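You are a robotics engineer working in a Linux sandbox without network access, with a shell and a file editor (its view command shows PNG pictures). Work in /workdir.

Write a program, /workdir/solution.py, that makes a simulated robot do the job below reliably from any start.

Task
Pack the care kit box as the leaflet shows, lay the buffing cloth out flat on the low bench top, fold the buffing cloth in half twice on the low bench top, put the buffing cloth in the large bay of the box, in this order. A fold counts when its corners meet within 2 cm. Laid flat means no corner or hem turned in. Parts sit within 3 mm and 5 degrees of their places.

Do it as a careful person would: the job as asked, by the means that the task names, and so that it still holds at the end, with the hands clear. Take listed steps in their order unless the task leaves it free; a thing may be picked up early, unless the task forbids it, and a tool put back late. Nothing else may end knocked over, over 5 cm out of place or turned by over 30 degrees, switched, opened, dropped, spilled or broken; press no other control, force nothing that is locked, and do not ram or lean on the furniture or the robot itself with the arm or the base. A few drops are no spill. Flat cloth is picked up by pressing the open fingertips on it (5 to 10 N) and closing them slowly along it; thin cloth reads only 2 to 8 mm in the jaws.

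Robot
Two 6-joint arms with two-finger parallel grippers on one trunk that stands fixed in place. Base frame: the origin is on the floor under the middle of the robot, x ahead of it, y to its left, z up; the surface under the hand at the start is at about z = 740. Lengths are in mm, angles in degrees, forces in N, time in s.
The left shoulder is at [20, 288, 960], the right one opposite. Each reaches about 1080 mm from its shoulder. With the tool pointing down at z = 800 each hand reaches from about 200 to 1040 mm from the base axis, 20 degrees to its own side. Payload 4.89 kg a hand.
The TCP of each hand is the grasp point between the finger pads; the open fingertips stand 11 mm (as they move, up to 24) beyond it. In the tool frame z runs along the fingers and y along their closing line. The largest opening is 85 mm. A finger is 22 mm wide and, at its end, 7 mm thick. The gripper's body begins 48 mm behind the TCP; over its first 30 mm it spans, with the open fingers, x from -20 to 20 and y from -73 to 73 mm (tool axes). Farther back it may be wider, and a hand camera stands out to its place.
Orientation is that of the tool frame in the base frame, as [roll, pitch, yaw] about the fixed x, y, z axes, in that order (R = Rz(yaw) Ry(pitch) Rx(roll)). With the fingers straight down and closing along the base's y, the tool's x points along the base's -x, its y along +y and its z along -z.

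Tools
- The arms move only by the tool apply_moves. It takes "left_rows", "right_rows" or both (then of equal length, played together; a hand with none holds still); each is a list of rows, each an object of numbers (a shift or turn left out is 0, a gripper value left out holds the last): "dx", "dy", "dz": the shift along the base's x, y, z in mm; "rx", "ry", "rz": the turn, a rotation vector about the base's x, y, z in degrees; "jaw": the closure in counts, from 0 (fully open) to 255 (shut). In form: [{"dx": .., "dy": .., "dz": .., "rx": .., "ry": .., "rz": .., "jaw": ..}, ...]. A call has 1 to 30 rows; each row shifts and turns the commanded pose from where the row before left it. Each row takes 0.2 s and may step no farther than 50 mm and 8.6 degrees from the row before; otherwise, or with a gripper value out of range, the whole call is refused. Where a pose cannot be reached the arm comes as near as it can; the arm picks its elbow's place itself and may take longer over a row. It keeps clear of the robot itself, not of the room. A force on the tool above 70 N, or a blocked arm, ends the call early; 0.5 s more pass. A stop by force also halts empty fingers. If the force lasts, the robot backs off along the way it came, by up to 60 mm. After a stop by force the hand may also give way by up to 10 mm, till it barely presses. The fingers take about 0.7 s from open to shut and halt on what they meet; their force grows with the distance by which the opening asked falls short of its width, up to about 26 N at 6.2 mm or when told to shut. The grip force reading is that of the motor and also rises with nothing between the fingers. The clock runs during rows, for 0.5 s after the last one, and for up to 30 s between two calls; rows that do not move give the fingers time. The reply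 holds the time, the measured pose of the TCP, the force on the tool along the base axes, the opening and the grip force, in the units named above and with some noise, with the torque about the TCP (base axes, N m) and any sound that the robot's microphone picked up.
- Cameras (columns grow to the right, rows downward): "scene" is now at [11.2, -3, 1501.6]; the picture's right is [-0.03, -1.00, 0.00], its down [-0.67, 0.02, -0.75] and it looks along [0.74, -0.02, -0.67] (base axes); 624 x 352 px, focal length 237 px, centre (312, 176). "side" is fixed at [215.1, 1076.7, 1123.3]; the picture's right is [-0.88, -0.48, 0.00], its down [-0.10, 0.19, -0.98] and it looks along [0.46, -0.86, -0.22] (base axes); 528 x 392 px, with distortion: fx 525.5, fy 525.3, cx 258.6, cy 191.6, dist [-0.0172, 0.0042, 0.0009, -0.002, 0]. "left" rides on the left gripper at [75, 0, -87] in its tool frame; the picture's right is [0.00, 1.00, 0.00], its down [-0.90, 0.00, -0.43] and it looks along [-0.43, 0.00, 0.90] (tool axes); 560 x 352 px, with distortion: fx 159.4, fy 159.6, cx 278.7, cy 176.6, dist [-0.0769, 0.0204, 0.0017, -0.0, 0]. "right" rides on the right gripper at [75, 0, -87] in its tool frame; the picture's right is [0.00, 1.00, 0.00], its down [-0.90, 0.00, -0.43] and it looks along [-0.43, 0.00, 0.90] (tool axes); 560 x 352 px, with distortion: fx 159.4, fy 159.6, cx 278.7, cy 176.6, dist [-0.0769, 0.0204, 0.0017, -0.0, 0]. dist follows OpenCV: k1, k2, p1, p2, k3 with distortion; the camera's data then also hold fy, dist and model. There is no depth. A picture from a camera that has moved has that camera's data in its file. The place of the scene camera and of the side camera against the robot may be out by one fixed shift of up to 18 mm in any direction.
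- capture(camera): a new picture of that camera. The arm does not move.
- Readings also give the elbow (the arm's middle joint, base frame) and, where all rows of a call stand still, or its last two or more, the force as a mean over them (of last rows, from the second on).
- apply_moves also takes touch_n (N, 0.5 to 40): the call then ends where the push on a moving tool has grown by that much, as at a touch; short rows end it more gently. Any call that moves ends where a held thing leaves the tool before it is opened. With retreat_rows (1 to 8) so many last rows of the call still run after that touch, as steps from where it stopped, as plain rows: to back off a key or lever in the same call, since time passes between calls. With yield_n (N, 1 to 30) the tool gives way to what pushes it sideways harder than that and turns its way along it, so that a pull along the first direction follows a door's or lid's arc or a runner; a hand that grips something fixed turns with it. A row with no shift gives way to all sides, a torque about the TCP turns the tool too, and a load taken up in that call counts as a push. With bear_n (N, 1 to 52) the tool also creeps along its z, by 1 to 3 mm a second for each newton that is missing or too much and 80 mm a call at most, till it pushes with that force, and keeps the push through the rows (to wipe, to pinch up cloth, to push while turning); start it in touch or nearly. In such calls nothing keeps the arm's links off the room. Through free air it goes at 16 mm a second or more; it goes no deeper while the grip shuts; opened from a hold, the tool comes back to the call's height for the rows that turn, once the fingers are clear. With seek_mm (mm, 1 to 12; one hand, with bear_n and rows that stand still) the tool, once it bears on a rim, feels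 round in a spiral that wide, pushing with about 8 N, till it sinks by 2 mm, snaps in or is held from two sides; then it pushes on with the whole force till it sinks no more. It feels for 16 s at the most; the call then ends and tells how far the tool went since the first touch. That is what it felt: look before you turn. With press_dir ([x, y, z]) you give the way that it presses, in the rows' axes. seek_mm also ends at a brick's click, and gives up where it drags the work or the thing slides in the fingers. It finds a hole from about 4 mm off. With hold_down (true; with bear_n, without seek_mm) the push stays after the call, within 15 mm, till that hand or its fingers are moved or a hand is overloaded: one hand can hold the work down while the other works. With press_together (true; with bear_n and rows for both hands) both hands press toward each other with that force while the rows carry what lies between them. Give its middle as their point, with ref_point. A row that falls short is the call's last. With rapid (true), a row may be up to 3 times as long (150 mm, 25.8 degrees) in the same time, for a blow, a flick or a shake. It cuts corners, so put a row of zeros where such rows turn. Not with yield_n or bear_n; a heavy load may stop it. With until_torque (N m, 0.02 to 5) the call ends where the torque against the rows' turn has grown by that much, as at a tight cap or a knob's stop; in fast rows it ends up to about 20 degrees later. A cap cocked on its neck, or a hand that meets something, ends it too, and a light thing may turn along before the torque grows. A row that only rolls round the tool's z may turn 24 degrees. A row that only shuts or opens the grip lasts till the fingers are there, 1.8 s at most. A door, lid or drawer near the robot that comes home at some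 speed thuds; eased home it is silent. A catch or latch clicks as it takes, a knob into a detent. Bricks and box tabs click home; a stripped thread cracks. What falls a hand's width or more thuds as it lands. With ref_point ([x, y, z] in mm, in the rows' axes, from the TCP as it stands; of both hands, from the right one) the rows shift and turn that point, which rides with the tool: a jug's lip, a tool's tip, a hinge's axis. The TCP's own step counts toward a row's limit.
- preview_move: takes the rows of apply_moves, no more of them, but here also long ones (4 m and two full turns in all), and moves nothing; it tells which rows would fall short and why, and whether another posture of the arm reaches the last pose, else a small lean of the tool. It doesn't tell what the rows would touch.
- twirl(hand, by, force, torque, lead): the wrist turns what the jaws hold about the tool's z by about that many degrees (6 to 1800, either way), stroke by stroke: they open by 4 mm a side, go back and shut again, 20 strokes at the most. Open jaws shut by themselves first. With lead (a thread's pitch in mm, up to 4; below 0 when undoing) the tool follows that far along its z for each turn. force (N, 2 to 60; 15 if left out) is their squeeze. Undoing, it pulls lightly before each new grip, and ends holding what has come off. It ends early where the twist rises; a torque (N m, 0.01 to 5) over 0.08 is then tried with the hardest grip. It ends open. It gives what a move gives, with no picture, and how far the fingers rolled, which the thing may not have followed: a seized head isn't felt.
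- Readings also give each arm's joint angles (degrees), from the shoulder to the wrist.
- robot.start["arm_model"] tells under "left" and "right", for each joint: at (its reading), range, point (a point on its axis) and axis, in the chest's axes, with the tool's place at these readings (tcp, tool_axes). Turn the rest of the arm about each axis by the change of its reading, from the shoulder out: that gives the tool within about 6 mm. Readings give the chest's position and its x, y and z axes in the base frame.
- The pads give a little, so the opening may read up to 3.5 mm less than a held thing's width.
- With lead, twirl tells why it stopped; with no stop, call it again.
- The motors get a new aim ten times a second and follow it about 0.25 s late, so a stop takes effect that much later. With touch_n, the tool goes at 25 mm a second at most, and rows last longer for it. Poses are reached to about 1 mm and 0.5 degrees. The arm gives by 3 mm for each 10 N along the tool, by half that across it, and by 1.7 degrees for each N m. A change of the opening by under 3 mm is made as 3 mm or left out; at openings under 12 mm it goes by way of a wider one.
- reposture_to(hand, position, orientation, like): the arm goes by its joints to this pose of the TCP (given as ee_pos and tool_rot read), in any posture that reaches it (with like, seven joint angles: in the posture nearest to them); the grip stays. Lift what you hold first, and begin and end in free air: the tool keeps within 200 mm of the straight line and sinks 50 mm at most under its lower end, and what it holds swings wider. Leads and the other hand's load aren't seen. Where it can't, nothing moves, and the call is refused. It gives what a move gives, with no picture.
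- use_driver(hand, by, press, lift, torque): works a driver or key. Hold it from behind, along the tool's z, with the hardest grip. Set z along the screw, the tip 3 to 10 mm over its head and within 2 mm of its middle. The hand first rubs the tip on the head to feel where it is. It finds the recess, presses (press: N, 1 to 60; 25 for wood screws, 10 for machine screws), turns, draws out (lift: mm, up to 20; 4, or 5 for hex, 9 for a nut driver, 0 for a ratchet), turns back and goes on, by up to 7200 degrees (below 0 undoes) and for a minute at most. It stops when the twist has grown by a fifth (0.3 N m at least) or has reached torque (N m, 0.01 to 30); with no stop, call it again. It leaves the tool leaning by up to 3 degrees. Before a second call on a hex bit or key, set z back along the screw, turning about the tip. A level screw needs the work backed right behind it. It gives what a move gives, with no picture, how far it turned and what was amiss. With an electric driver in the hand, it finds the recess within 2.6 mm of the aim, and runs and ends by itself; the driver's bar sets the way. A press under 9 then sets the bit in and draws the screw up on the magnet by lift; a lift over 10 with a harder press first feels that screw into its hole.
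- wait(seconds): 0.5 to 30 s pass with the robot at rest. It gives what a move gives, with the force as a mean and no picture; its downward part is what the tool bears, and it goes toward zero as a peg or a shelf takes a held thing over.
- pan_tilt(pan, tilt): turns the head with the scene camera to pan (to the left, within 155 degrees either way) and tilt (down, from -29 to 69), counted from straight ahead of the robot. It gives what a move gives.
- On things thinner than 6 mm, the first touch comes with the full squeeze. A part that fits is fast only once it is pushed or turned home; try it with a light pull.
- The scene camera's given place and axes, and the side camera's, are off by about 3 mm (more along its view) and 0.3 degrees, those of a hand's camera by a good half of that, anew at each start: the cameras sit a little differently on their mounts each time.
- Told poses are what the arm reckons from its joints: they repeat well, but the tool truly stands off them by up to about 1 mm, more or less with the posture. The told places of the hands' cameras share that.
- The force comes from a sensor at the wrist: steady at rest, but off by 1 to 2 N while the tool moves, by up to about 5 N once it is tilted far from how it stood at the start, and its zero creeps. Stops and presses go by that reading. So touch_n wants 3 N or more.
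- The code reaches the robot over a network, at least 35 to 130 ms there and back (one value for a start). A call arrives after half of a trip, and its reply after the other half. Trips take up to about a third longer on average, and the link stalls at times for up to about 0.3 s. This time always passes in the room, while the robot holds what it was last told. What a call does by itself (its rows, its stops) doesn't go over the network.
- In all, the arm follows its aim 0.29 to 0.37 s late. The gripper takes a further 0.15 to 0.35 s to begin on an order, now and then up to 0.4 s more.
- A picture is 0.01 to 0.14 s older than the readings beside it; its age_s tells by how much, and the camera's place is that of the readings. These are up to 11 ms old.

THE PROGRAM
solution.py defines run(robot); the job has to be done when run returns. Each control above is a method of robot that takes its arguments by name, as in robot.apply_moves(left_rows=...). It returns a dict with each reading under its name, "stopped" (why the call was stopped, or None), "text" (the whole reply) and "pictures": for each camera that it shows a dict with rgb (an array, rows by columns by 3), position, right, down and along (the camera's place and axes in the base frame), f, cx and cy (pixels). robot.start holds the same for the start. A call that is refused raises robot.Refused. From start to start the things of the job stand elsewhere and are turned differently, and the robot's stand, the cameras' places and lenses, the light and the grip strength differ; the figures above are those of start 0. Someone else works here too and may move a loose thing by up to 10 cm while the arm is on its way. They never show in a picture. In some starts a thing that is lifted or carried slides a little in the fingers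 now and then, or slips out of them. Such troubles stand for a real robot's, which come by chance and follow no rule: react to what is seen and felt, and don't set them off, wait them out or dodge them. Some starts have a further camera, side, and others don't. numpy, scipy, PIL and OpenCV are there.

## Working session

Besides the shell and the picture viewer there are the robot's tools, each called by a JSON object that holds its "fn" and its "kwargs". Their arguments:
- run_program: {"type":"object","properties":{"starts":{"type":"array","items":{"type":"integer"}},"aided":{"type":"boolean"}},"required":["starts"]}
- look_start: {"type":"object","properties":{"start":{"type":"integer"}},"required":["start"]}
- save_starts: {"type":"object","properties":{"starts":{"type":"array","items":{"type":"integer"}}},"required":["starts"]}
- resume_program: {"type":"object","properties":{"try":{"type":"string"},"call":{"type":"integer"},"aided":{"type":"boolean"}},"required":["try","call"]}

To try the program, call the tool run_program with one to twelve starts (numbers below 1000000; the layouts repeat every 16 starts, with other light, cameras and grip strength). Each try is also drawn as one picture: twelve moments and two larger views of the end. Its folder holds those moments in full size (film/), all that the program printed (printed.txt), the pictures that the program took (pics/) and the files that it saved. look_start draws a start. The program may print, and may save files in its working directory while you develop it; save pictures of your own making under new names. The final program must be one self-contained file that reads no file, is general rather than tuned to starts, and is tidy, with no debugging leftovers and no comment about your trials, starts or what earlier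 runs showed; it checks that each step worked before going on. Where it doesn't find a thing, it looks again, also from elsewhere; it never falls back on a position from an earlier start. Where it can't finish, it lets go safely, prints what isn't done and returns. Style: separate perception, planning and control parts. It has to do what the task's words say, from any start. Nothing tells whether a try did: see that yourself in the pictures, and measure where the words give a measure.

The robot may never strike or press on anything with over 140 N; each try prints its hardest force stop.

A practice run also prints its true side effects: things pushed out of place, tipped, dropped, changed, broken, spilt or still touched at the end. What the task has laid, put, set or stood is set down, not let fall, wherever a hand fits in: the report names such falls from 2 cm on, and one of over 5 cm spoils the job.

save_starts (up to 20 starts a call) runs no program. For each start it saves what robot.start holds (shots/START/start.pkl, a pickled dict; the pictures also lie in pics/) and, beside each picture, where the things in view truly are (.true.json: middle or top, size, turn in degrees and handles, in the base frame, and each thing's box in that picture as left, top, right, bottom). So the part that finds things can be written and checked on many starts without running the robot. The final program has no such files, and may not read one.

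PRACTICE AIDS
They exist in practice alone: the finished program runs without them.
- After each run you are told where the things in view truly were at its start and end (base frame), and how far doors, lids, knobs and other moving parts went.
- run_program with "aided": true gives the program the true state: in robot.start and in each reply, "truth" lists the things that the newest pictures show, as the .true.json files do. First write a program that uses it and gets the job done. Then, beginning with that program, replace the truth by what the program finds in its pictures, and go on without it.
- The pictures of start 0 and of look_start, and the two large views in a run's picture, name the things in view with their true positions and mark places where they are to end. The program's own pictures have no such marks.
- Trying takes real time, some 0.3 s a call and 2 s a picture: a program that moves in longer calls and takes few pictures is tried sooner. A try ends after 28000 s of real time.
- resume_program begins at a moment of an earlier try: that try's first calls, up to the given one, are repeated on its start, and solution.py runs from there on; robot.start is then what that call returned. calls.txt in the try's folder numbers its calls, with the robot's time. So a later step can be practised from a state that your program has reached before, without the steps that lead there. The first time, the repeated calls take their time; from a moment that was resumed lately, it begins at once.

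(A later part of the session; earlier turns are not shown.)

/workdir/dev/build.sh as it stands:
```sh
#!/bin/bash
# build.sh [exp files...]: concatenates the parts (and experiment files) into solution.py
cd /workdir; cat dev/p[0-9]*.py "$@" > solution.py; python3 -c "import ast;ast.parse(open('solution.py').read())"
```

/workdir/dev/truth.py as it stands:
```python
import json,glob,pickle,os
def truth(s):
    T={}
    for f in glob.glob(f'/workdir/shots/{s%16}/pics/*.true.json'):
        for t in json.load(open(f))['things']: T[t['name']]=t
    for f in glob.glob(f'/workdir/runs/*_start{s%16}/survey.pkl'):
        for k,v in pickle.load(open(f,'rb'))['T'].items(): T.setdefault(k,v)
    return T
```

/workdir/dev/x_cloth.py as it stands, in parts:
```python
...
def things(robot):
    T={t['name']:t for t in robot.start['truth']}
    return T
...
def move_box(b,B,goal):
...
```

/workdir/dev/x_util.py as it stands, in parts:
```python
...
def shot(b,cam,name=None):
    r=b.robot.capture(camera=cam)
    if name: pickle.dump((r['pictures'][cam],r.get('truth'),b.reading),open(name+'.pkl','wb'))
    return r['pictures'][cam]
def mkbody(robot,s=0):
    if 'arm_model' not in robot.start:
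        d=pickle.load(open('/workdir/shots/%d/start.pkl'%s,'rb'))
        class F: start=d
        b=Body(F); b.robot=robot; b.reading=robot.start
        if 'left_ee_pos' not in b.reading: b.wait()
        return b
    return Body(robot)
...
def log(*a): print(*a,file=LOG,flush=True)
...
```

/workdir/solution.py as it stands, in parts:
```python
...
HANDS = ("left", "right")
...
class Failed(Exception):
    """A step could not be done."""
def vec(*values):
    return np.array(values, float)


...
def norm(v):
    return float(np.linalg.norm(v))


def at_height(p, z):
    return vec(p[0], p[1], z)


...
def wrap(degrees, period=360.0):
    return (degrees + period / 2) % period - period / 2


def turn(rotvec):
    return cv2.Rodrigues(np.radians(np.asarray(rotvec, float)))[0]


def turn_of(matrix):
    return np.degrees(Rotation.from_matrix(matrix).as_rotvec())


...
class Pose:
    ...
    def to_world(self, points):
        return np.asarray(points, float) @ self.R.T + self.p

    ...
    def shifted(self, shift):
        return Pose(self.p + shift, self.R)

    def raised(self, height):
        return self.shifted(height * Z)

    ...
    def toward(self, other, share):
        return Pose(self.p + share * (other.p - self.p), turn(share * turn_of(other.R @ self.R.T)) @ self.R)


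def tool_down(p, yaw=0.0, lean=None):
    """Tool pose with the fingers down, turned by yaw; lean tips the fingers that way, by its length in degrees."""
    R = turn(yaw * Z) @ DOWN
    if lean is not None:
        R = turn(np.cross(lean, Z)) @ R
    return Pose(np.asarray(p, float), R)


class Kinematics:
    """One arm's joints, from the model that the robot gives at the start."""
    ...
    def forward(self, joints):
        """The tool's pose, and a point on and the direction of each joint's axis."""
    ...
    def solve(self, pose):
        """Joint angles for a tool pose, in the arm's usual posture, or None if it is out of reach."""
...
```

View /workdir/pics/b.png

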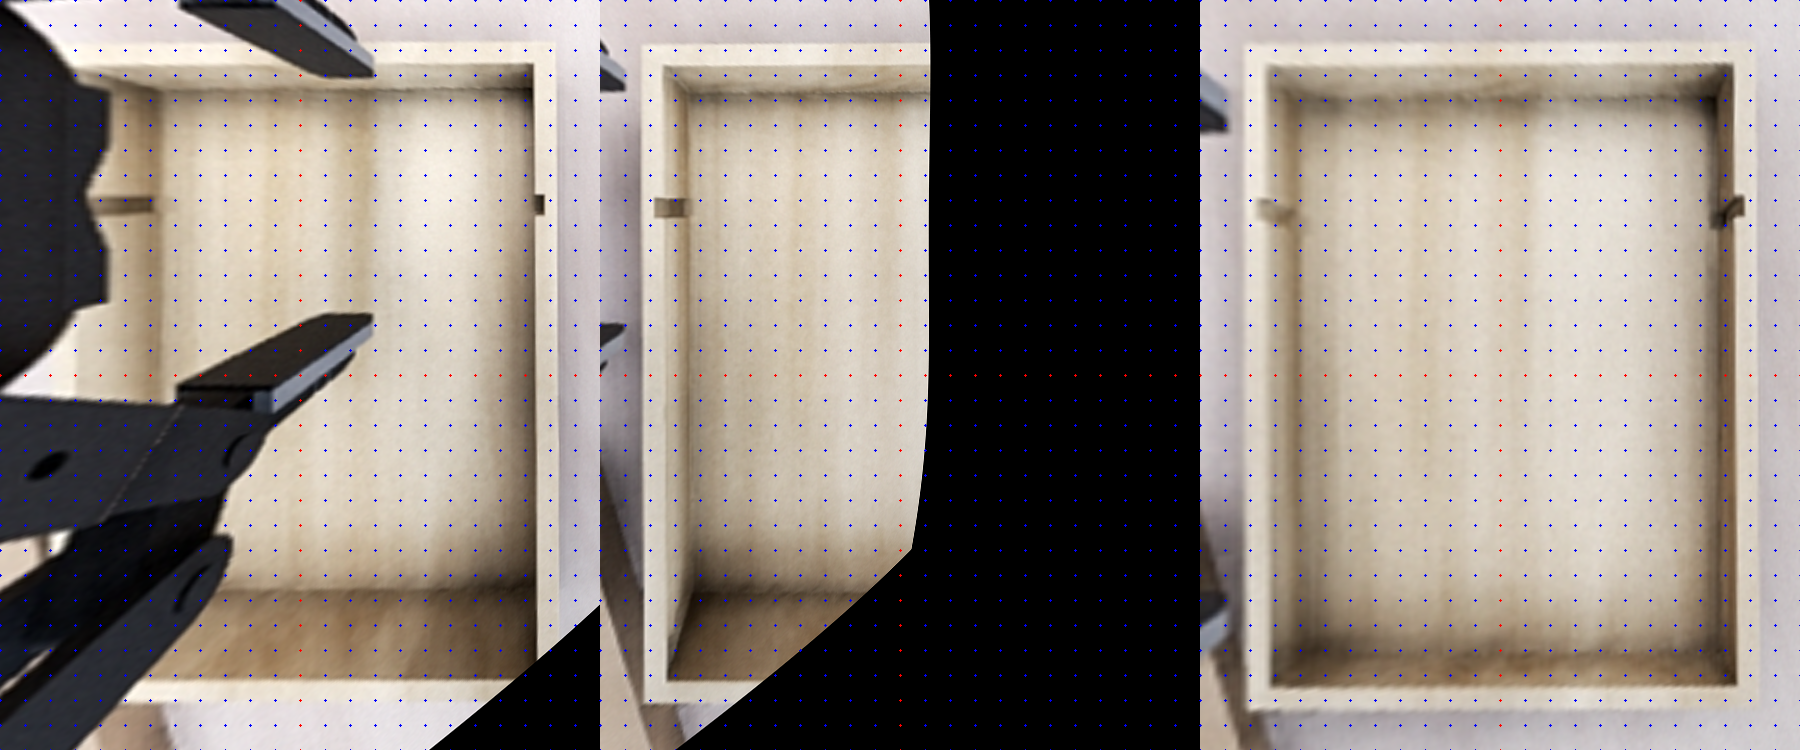

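```bash
cd /workdir
cat > dev/p40_ctl.py <<'E'


# ======================================================================================
# Control: moving the arms
# ======================================================================================
def jaw_counts(opening):
    return int(round(np.clip((85 - opening) * 2.95, 0, 255))) if opening > 0 else 255


class Body:
    """The robot's two arms."""
    ROW_MM, ROW_DEG, ROWS_PER_CALL = 45.0, 8.0, 29

    def __init__(self, robot):
        self.robot = robot
        self.reading = robot.start
        self.arms = {hand: Kinematics(robot.start, hand) for hand in HANDS}

    def pose(self, hand):
        angles = self.reading[hand + "_tool_rot"]
        return Pose(vec(*self.reading[hand + "_ee_pos"]), Rotation.from_euler("xyz", angles, degrees=True).as_matrix())

    def joints(self, hand):
        return np.array(self.reading[hand + "_joint angles"], float)[Kinematics.ACTIVE]

    def force(self, hand):
        return vec(*self.reading.get(hand + "_mean force", self.reading[hand + "_ft_force"]))

    def opening(self, hand):
        return self.reading[hand + "_opening"]

    def squeeze(self, hand):
        return self.reading[hand + "_finger_force"]

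    def send(self, rows, **options):
        """Plays rows ({hand: list}); returns why they stopped early, or None."""
        self.reading = self.robot.apply_moves(**{hand + "_rows": r for hand, r in rows.items()}, **options)
        return self.reading["stopped"]

    def wait(self, seconds=0.5):
        self.reading = self.robot.wait(seconds=seconds)

    def _leg(self, hand, start, first, goal):
        """The poses between two as a function of the share done, turning the way the wrist can; and the turn's size."""
        arm = self.arms[hand]
        last = arm.solve(goal)
        if first is None or last is None or abs(last[5] - first[5]) < 100:
            return (lambda share: start.toward(goal, share)), norm(turn_of(goal.R @ start.R.T)), last
        before, after = (turn_of(pose.R @ arm.forward(joints)[0].R.T) for pose, joints in ((start, first), (goal, last)))

        def between(share):
            R = turn(before + share * (after - before)) @ arm.forward(first + share * (last - first))[0].R
            return Pose(start.p + share * (goal.p - start.p), R)
        marks = [between(share).R for share in np.linspace(0, 1, 13)]
        return between, 12 * max(norm(turn_of(b @ a.T)) for a, b in zip(marks, marks[1:])), last

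    def rows(self, paths, step):
        """Rows that take each hand through its poses ({hand: list}, of equal length), together."""
        rows = {hand: [] for hand in paths}
        now = {hand: self.pose(hand) for hand in paths}
        joints = {hand: self.joints(hand) for hand in paths}
        for goals in zip(*paths.values()):
            legs, count = {}, 1
            for hand, goal in zip(paths, goals):
                legs[hand], angle, joints[hand] = self._leg(hand, now[hand], joints[hand], goal)
                count = max(count, math.ceil(norm(goal.p - now[hand].p) / step), math.ceil(angle / self.ROW_DEG))
            for hand in paths:
                for share in np.arange(1, count + 1) / count:
                    pose = legs[hand](share)
                    change = np.r_[pose.p - now[hand].p, turn_of(pose.R @ now[hand].R.T)]
                    rows[hand].append(dict(zip(("dx", "dy", "dz", "rx", "ry", "rz"), map(float, change))))
                    now[hand] = pose
        return rows

    def follow(self, paths, step=ROW_MM, jaw=None, **options):
        """Moves the hands through their poses; returns why they stopped early, or None."""
        rows = self.rows(paths, step)
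        for hand in rows:
            if jaw is not None:
                rows[hand][0]["jaw"] = jaw_counts(jaw)
            rows[hand].append({})
        for first in range(0, len(next(iter(rows.values()))), self.ROWS_PER_CALL):
            stopped = self.send({hand: r[first:first + self.ROWS_PER_CALL] for hand, r in rows.items()}, **options)
            if stopped:
                return stopped
        return None

    def go(self, paths, **options):
        """Like follow, in free air: the hands have to arrive."""
        if self.follow(paths, **options):
            raise Failed("a hand was stopped on its way")
        for hand, path in paths.items():
            if not self.is_at(hand, path[-1]):
                self.follow({hand: path[-1:]})
            if not self.is_at(hand, path[-1]):
                raise Failed(f"the {hand} hand did not get to its place")

    def move(self, hand, *poses, **options):
        self.go({hand: list(poses)}, **options)

    def is_at(self, hand, goal):
        now = self.pose(hand)
        return norm(now.p - goal.p) < 6 and norm(turn_of(goal.R @ now.R.T)) < 3

    def touch(self, hand, goal, force=4.0, step=ROW_MM):
        """Moves toward a pose; tells whether the hand met something on the way."""
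        return bool(self.follow({hand: [goal]}, step=step, touch_n=force))

    def set_jaw(self, hand, opening):
        self.send({hand: [{"jaw": jaw_counts(opening)}, {}]})
        return self.opening(hand)
E
cat > dev/mock.py <<'E'
"""Kinematic mock robot to catch script bugs offline. usage: mock.py start"""
import sys,pickle,os,numpy as np,copy
os.chdir('/tmp'); sys.path.insert(0,'/workdir/dev')
from truth import truth
G={}; exec(compile(open('/workdir/solution.py').read(),'solution.py','exec'),G)
from scipy.spatial.transform import Rotation
class Mock:
    class Refused(Exception): pass
    def __init__(s,n):
        s.start=pickle.load(open(f'/workdir/shots/{n}/start.pkl','rb')); s.T=list(truth(n).values()); s.start['truth']=s.T
        s.K={h:G['Kinematics'](s.start,h) for h in G['HANDS']}; s.r=dict(s.start); s.t=0; s.n=0
        s.P={h:G['Pose'](np.array(s.start[h+'_ee_pos']),Rotation.from_euler('xyz',s.start[h+'_tool_rot'],degrees=True).as_matrix()) for h in s.K}
    def apply_moves(s,left_rows=None,right_rows=None,**o):
        s.n+=1
        for h,rows in (('left',left_rows),('right',right_rows)):
            if not rows: continue
            assert 1<=len(rows)<=30
            bad=None
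            for r in rows:
                d=np.array([r.get(k,0) for k in ('dx','dy','dz')],float); w=np.array([r.get(k,0) for k in ('rx','ry','rz')],float)
                assert np.linalg.norm(d)<=50 and np.linalg.norm(w)<=8.6,(d,w)
                s.P[h]=G['Pose'](s.P[h].p+d,G['turn'](w)@s.P[h].R); q=s.K[h].solve(s.P[h])
                if q is None: bad=s.P[h]
                else:
                    if abs(q[5]-s.r[h+'_joint angles'][6])>60: print('ROLL JUMP',h,s.n)
                    s.r[h+'_joint angles']=list(np.insert(q,2,0))
                if 'jaw' in r: s.r[h+'_opening']=max(85-r['jaw']/2.95,2.); s.r[h+'_finger_force']=25
            if bad: print('UNREACHABLE call',s.n,h,bad.p.round(),bad.R[:,2].round(2))
            s.r[h+'_ee_pos']=list(s.P[h].p); s.r[h+'_tool_rot']=list(Rotation.from_matrix(s.P[h].R).as_euler('xyz',degrees=True))
        s.t+=.2*len(left_rows or right_rows)+.6; s.r.update(time_s=round(s.t,1),stopped=None,text=''); return dict(s.r)
    def wait(s,seconds): s.t+=seconds; return dict(s.r,stopped=None)
    def pan_tilt(s,pan,tilt): return dict(s.r,stopped=None)
    def capture(s,camera):
        p=dict(s.start['pictures'].get(camera,s.start['pictures']['scene']))
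        if camera in s.P:
            P=s.P[camera]; p.update(position=list(P.to_world([75,0,-87])),right=list(P.R@[0,1,0]),down=list(P.R@[-.9026,0,-.4305]),along=list(P.R@[-.4305,0,.9026]))
        return dict(pictures={camera:p},truth=s.T)
m=Mock(int(sys.argv[1])); G['run'](m); print('mock ok: calls',m.n,'time',round(m.t))
E
python3 - <<'E'
s=open('/workdir/dev/x_util.py').read()
s+='''
Body.sweep=lambda self,h,g,start=None:[g]
def tnow(b,cam='scene'):
    return {t['name']:t for t in b.robot.capture(camera=cam).get('truth') or []}
'''
open('/workdir/dev/x_util.py','w').write(s)
E
cat > dev/e20.py <<'E'
def tp(t): return Pose(vec(*t['centre']),turn(t['yaw']*Z))
def run(robot):
    b=mkbody(robot); T=things(robot); h='right'
    b.move(h,tool_down([650,-400,950])); T.update(tnow(b))
    move_box(b,tp(T['care kit box']),Pose(vec(770,100,756),turn(90*Z)))
    b.move('left',tool_down([550,400,1000]))
    def carry(name,yaw,tcp_above_bottom,opening,H):
        T.update(tnow(b,h)); t=T[name]; c=vec(*t['centre']); g=tool_down(c+(tcp_above_bottom-H/2)*Z,yaw)
        b.move(h,Pose(at_height(b.pose(h).p,900),b.pose(h).R),Pose(at_height(g.p,900),g.R),jaw=opening); T.update(tnow(b,h))
        if norm(vec(*T[name]['centre'])-c)>2: print('moved',name); return carry(name,yaw,tcp_above_bottom,opening,H)
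        b.move(h,g,step=25); o=b.set_jaw(h,0); log(name,'grip',o,b.squeeze(h)); b.move(h,Pose(at_height(g.p,900),g.R)); return o
    def insert(name,g,depth,err):
        # g: tool pose with the part's bottom at the rim
        b.move(h,Pose(at_height(g.p,900),g.R),g.raised(30)); pickle.dump((shot(b,h),b.reading),open(name.split()[-1]+'_hover.pkl','wb')); g=g.shifted(err)
        b.move(h,g.raised(4)); t0=b.reading['time_s']; out=name
        hit=b.touch(h,g.raised(-6),4); out+=' hit %s z%.1f'%(hit,b.pose(h).p[2]-g.p[2])
        if hit:
            b.send({h:[{},{}]},bear_n=8,seek_mm=4,press_dir=[0,0,-1]); out+=' seek %s F%s'%((b.pose(h).p-g.p+err).round(1),b.force(h).round(1))
        if b.pose(h).p[2]-g.p[2]>-depth+2:
            p=b.pose(h); b.touch(h,Pose(at_height(p.p,g.p[2]-depth-3),p.R),8); out+=' down %s F%s'%((b.pose(h).p-g.p+err).round(1),b.force(h).round(1))
        b.set_jaw(h,b.opening(h)+10); b.move(h,Pose(at_height(b.pose(h).p,900),g.R)); T.update(tnow(b,h))
        print(out,'%.0fs'%(b.reading['time_s']-t0),T[name]['centre'],T[name]['yaw'],T[name]['tilt'],'box',T['care kit box']['centre'],T['care kit box']['yaw']); b.wait()
    def near(y,ref): return ref+wrap(y-ref,180)
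    carry('box divider',near(T['box divider']['yaw'],90),8+24,30,26); T.update(tnow(b)); B=tp(T['care kit box'])
    insert('box divider',tool_down(B.to_world([0,68,16+32]),T['care kit box']['yaw']),26,vec(1,1,0))
    carry('well rack',near(T['well rack']['yaw'],90),36-9+20.5,70,36); B=tp(T['care kit box'])
    flip=abs(wrap(T['well rack']['yaw']-90))>90
    insert('well rack',tool_down(B.to_world([0,99,16+47.5]),T['care kit box']['yaw']),26,vec(1,-1,0))
    for name,x,H,ab,op in (('beeswax tin',-18.3,40,40-10+22.4,58),('board oil bottle',-68.5,90,40+23,56),('wax applicator',29.8,54,34+23.5,45),('sanding cork',72.3,55,34+23.5,45)):
        if T[name]['tilt']>3: continue
        carry(name,0,ab,op,H); K=tp(T['well rack'])
        insert(name,tool_down(K.to_world([x,0,18+ab]),T['care kit box']['yaw']),30,vec(-1,1,0))
E
dev/build.sh dev/x_util.py dev/x_cloth.py dev/x_cloth2.py dev/e20.py; python3 dev/mock.py 3 | cut -c1-150;  python3 dev/mock.py 9 | cut -c1-150
```

```text
UNREACHABLE call 13 right [843.  36. 867.] [ 0.  0. -1.]
UNREACHABLE call 18 right [844.  37. 900.] [-0. -0. -1.]
box divider hit False z-6.0 down [  1.   1. -29.] F[0. 0. 0.] 4s [657.0, -458.0, 765.0] -90.0 0 box [863.0, 101.0, 756.0] 163.0
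UNREACHABLE call 19 right [844.  37. 900.] [-0. -0. -1.]
well rack hit False z-6.0 down [  1.  -1. -29.] F[0. 0. 0.] 4s [741.0, -392.0, 767.0] -86.0 0 box [863.0, 101.0, 756.0] 163.0
beeswax tin hit False z-6.0 down [ -1.   1. -33.] F[0. 0. 0.] 4s [830.0, -444.0, 769.0] -6.0 0 box [863.0, 101.0, 756.0] 163.0
board oil bottle hit False z-6.0 down [ -1.   1. -33.] F[0. 0. 0.] 4s [827.0, -380.0, 794.0] 50.0 0 box [863.0, 101.0, 756.0] 163.0
UNREACHABLE call 53 right [ 743. -422.  872.] [-0. -0. -1.]
UNREACHABLE call 54 right [ 742. -421.  846.] [ 0.  0. -1.]
UNREACHABLE call 55 right [ 742. -421.  836.] [ 0.  0. -1.]
UNREACHABLE call 56 right [ 742. -421.  810.] [ 0.  0. -1.]
UNREACHABLE call 57 right [ 742. -421.  810.] [ 0.  0. -1.]
UNREACHABLE call 58 right [ 742. -421.  900.] [ 0.  0. -1.]
wax applicator hit False z-6.0 down [ -1.   1. -33.] F[0. 0. 0.] 4s [909.0, -534.0, 776.0] 166.0 0 box [863.0, 101.0, 756.0] 163.0
mock ok: calls 58 time 114
UNREACHABLE call 13 right [792. 103. 900.] [-0.  0. -1.]
UNREACHABLE call 18 right [793. 104. 900.] [-0.  0. -1.]
box divider hit False z-6.0 down [  1.   1. -29.] F[0. 0. 0.] 4s [697.0, -520.0, 762.0] 94.0 0 box [859.0, 89.0, 756.0] 78.0
UNREACHABLE call 19 right [793. 104. 900.] [-0.  0. -1.]
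well rack hit False z-6.0 down [  1.  -1. -29.] F[0. 0. 0.] 4s [742.0, -487.0, 767.0] -86.0 0 box [859.0, 89.0, 756.0] 78.0
beeswax tin hit False z-6.0 down [ -1.   1. -33.] F[0. 0. 0.] 4s [821.0, -384.0, 769.0] 179.0 0 box [859.0, 89.0, 756.0] 78.0
board oil bottle hit False z-6.0 down [ -1.   1. -33.] F[0. 0. 0.] 4s [847.0, -562.0, 794.0] 124.0 0 box [859.0, 89.0, 756.0] 78.0
wax applicator hit False z-6.0 down [ -1.   1. -33.] F[0. 0. 0.] 4s [941.0, -464.0, 776.0] 96.0 0 box [859.0, 89.0, 756.0] 78.0
sanding cork hit False z-6.0 down [ -1.   1. -33.] F[0. 0. 0.] 4s [801.0, -493.0, 776.0] -146.0 0 box [859.0, 89.0, 756.0] 78.0
mock ok: calls 68 time 116
```

```bash
cd /workdir; ls; ls dev
```

```text
dev
pics
runs
shots
solution.py
start0
base0.py
build.sh
e1.py
e10.py
e11.py
e12.py
e13.py
e14.py
e15.py
e16.py
e17.py
e18.py
e19.py
e2.py
e20.py
e3.py
e4.py
e5.py
e6.py
e7.py
e8.py
e9.py
last.sh
mock.py
mont.py
p00_head.py
p30_kin.py
p40_ctl.py
top.py
truth.py
v_drape.py
x_cloth.py
x_cloth2.py
x_util.py
```

```bash
cd /workdir; cat dev/p00_head.py dev/p30_kin.py dev/p40_ctl.py
```

```text
"""Packs the care kit box, then spreads the buffing cloth, folds it twice and lays it in the large bay."""
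import itertools
import math
from dataclasses import dataclass, field

import cv2
import numpy as np
from scipy import ndimage, optimize
from scipy.spatial.transform import Rotation

# ======================================================================================
# Geometry (mm, degrees, base frame)
# ======================================================================================
HANDS = ("left", "right")
X, Y, Z = np.eye(3)
DOWN = np.diag([-1.0, 1.0, -1.0])       # fingers straight down, camera on the robot's side


class Failed(Exception):
    """A step could not be done."""


def vec(*values):
    return np.array(values, float)


def unit(v):
    v = np.asarray(v, float)
    return v / max(np.linalg.norm(v), 1e-12)


def norm(v):
    return float(np.linalg.norm(v))


def at_height(p, z):
    return vec(p[0], p[1], z)


def heading(degrees):
    return vec(math.cos(math.radians(degrees)), math.sin(math.radians(degrees)), 0)


def bearing(v):
    return math.degrees(math.atan2(v[1], v[0]))


def wrap(degrees, period=360.0):
    return (degrees + period / 2) % period - period / 2


def turn(rotvec):
    return cv2.Rodrigues(np.radians(np.asarray(rotvec, float)))[0]


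def turn_of(matrix):
    return np.degrees(Rotation.from_matrix(matrix).as_rotvec())


def angle_between(a, b):
    return math.degrees(math.acos(np.clip(unit(a) @ unit(b), -1, 1)))


def frame_from(z, y):
    """Rotation whose z axis is z and whose y axis is as near to y as it can be."""
    z = unit(z)
    y = unit(y - (y @ z) * z)
    return np.column_stack([np.cross(y, z), y, z])


@dataclass
class Pose:
    p: np.ndarray
    R: np.ndarray

    def __matmul__(self, other):
        return Pose(self.p + self.R @ other.p, self.R @ other.R)

    def inverse(self):
        return Pose(-self.R.T @ self.p, self.R.T)

    def to_world(self, points):
        return np.asarray(points, float) @ self.R.T + self.p

    def to_local(self, points):
        return (np.asarray(points, float) - self.p) @ self.R

    def shifted(self, shift):
        return Pose(self.p + shift, self.R)

    def raised(self, height):
        return self.shifted(height * Z)

    def backed(self, distance):
        return self.shifted(-distance * self.R[:, 2])

    def toward(self, other, share):
        return Pose(self.p + share * (other.p - self.p), turn(share * turn_of(other.R @ self.R.T)) @ self.R)


def tool_down(p, yaw=0.0, lean=None):
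    """Tool pose with the fingers down, turned by yaw; lean tips the fingers that way, by its length in degrees."""
    R = turn(yaw * Z) @ DOWN
    if lean is not None:
        R = turn(np.cross(lean, Z)) @ R
    return Pose(np.asarray(p, float), R)


class Kinematics:
    """One arm's joints, from the model that the robot gives at the start."""
    ACTIVE = [0, 1, 3, 4, 5, 6]
    MARGIN = vec(5, 5, 14, 5, 5, 4)

    def __init__(self, start, hand):
        model = start["arm_model"][hand]
        chest = Pose(vec(*start["chest position"]), np.array(start["chest axes"], float).T)
        pick = lambda key: np.array(model[key], float)[self.ACTIVE]
        self.rest, self.range = pick("at"), pick("range")
        self.points = chest.to_world(pick("point"))
        self.axes = np.array([chest.R @ unit(a) for a in pick("axis")])
        axes = Rotation.from_matrix(np.array(model["tool_axes"], float).T).as_matrix()
        self.tool = chest @ Pose(vec(*model["tcp"]), axes)
        self.base = self.points[0]

    def forward(self, joints):
        """The tool's pose, and a point on and the direction of each joint's axis."""
        link, points, axes = Pose(np.zeros(3), np.eye(3)), [], []
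        for point, axis, angle in zip(self.points, self.axes, joints - self.rest):
            points.append(link.to_world(point))
            axes.append(link.R @ axis)
            R = turn(axis * angle)
            link = link @ Pose(point - R @ point, R)
        return link @ self.tool, np.array(points), np.array(axes)

    def solve(self, pose):
        """Joint angles for a tool pose, in the arm's usual posture, or None if it is out of reach."""
        joints = self.rest.copy()
        joints[0] += self.axes[0, 2] * wrap(bearing(pose.p - self.base) - bearing(self.tool.p - self.base))
        for _ in range(40):
            now, points, axes = self.forward(joints)
            swing = np.cross(now.R[:, 2], pose.R[:, 2])
            swing = unit(swing) * math.radians(angle_between(now.R[:, 2], pose.R[:, 2]))
            error = np.r_[pose.p - now.p, 300 * swing]
            if norm(error) < 0.3:
                roll = turn_of(pose.R @ now.R.T) @ axes[5]
                joints[5] = wrap(joints[5] + roll)
                inside = (joints >= self.range[:, 0] + self.MARGIN) & (joints <= self.range[:, 1] - self.MARGIN)
                return joints if inside.all() and 15 < joints[4] < 165 else None
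            across = axes[:5] - np.outer(axes[:5] @ now.R[:, 2], now.R[:, 2])
            jacobian = np.hstack([np.cross(axes[:5], now.p - points[:5]), 300 * across]).T
            step = np.degrees(np.linalg.solve(jacobian.T @ jacobian + 25 * np.eye(5), jacobian.T @ error))
            joints[:5] += step * min(1.0, 20 / max(np.abs(step).max(), 1e-9))
            joints[2] = max(joints[2], 3.0)
        return None

    def reaches(self, *poses):
        return all(self.solve(pose) is not None for pose in poses)



# ======================================================================================
# Control: moving the arms
# ======================================================================================
def jaw_counts(opening):
    return int(round(np.clip((85 - opening) * 2.95, 0, 255))) if opening > 0 else 255


class Body:
    """The robot's two arms."""
    ROW_MM, ROW_DEG, ROWS_PER_CALL = 45.0, 8.0, 29

    def __init__(self, robot):
        self.robot = robot
        self.reading = robot.start
        self.arms = {hand: Kinematics(robot.start, hand) for hand in HANDS}

    def pose(self, hand):
        angles = self.reading[hand + "_tool_rot"]
        return Pose(vec(*self.reading[hand + "_ee_pos"]), Rotation.from_euler("xyz", angles, degrees=True).as_matrix())

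    def joints(self, hand):
        return np.array(self.reading[hand + "_joint angles"], float)[Kinematics.ACTIVE]

    def force(self, hand):
        return vec(*self.reading.get(hand + "_mean force", self.reading[hand + "_ft_force"]))

    def opening(self, hand):
        return self.reading[hand + "_opening"]

    def squeeze(self, hand):
        return self.reading[hand + "_finger_force"]

    def send(self, rows, **options):
        """Plays rows ({hand: list}); returns why they stopped early, or None."""
        self.reading = self.robot.apply_moves(**{hand + "_rows": r for hand, r in rows.items()}, **options)
        return self.reading["stopped"]

    def wait(self, seconds=0.5):
        self.reading = self.robot.wait(seconds=seconds)

    def _leg(self, hand, start, first, goal):
        """The poses between two as a function of the share done, turning the way the wrist can; and the turn's size."""
        arm = self.arms[hand]
        last = arm.solve(goal)
        if first is None or last is None or abs(last[5] - first[5]) < 100:
            return (lambda share: start.toward(goal, share)), norm(turn_of(goal.R @ start.R.T)), last
        before, after = (turn_of(pose.R @ arm.forward(joints)[0].R.T) for pose, joints in ((start, first), (goal, last)))

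        def between(share):
            R = turn(before + share * (after - before)) @ arm.forward(first + share * (last - first))[0].R
            return Pose(start.p + share * (goal.p - start.p), R)
        marks = [between(share).R for share in np.linspace(0, 1, 13)]
        return between, 12 * max(norm(turn_of(b @ a.T)) for a, b in zip(marks, marks[1:])), last

    def rows(self, paths, step):
        """Rows that take each hand through its poses ({hand: list}, of equal length), together."""
        rows = {hand: [] for hand in paths}
        now = {hand: self.pose(hand) for hand in paths}
        joints = {hand: self.joints(hand) for hand in paths}
        for goals in zip(*paths.values()):
            legs, count = {}, 1
            for hand, goal in zip(paths, goals):
                legs[hand], angle, joints[hand] = self._leg(hand, now[hand], joints[hand], goal)
                count = max(count, math.ceil(norm(goal.p - now[hand].p) / step), math.ceil(angle / self.ROW_DEG))
            for hand in paths:
                for share in np.arange(1, count + 1) / count:
                    pose = legs[hand](share)
                    change = np.r_[pose.p - now[hand].p, turn_of(pose.R @ now[hand].R.T)]
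                    rows[hand].append(dict(zip(("dx", "dy", "dz", "rx", "ry", "rz"), map(float, change))))
                    now[hand] = pose
        return rows

    def follow(self, paths, step=ROW_MM, jaw=None, **options):
        """Moves the hands through their poses; returns why they stopped early, or None."""
        rows = self.rows(paths, step)
        for hand in rows:
            if jaw is not None:
                rows[hand][0]["jaw"] = jaw_counts(jaw)
            rows[hand].append({})
        for first in range(0, len(next(iter(rows.values()))), self.ROWS_PER_CALL):
            stopped = self.send({hand: r[first:first + self.ROWS_PER_CALL] for hand, r in rows.items()}, **options)
            if stopped:
                return stopped
        return None

    def go(self, paths, **options):
        """Like follow, in free air: the hands have to arrive."""
        if self.follow(paths, **options):
            raise Failed("a hand was stopped on its way")
        for hand, path in paths.items():
            if not self.is_at(hand, path[-1]):
                self.follow({hand: path[-1:]})
            if not self.is_at(hand, path[-1]):
                raise Failed(f"the {hand} hand did not get to its place")

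    def move(self, hand, *poses, **options):
        self.go({hand: list(poses)}, **options)

    def is_at(self, hand, goal):
        now = self.pose(hand)
        return norm(now.p - goal.p) < 6 and norm(turn_of(goal.R @ now.R.T)) < 3

    def touch(self, hand, goal, force=4.0, step=ROW_MM):
        """Moves toward a pose; tells whether the hand met something on the way."""
        return bool(self.follow({hand: [goal]}, step=step, touch_n=force))

    def set_jaw(self, hand, opening):
        self.send({hand: [{"jaw": jaw_counts(opening)}, {}]})
        return self.opening(hand)
```

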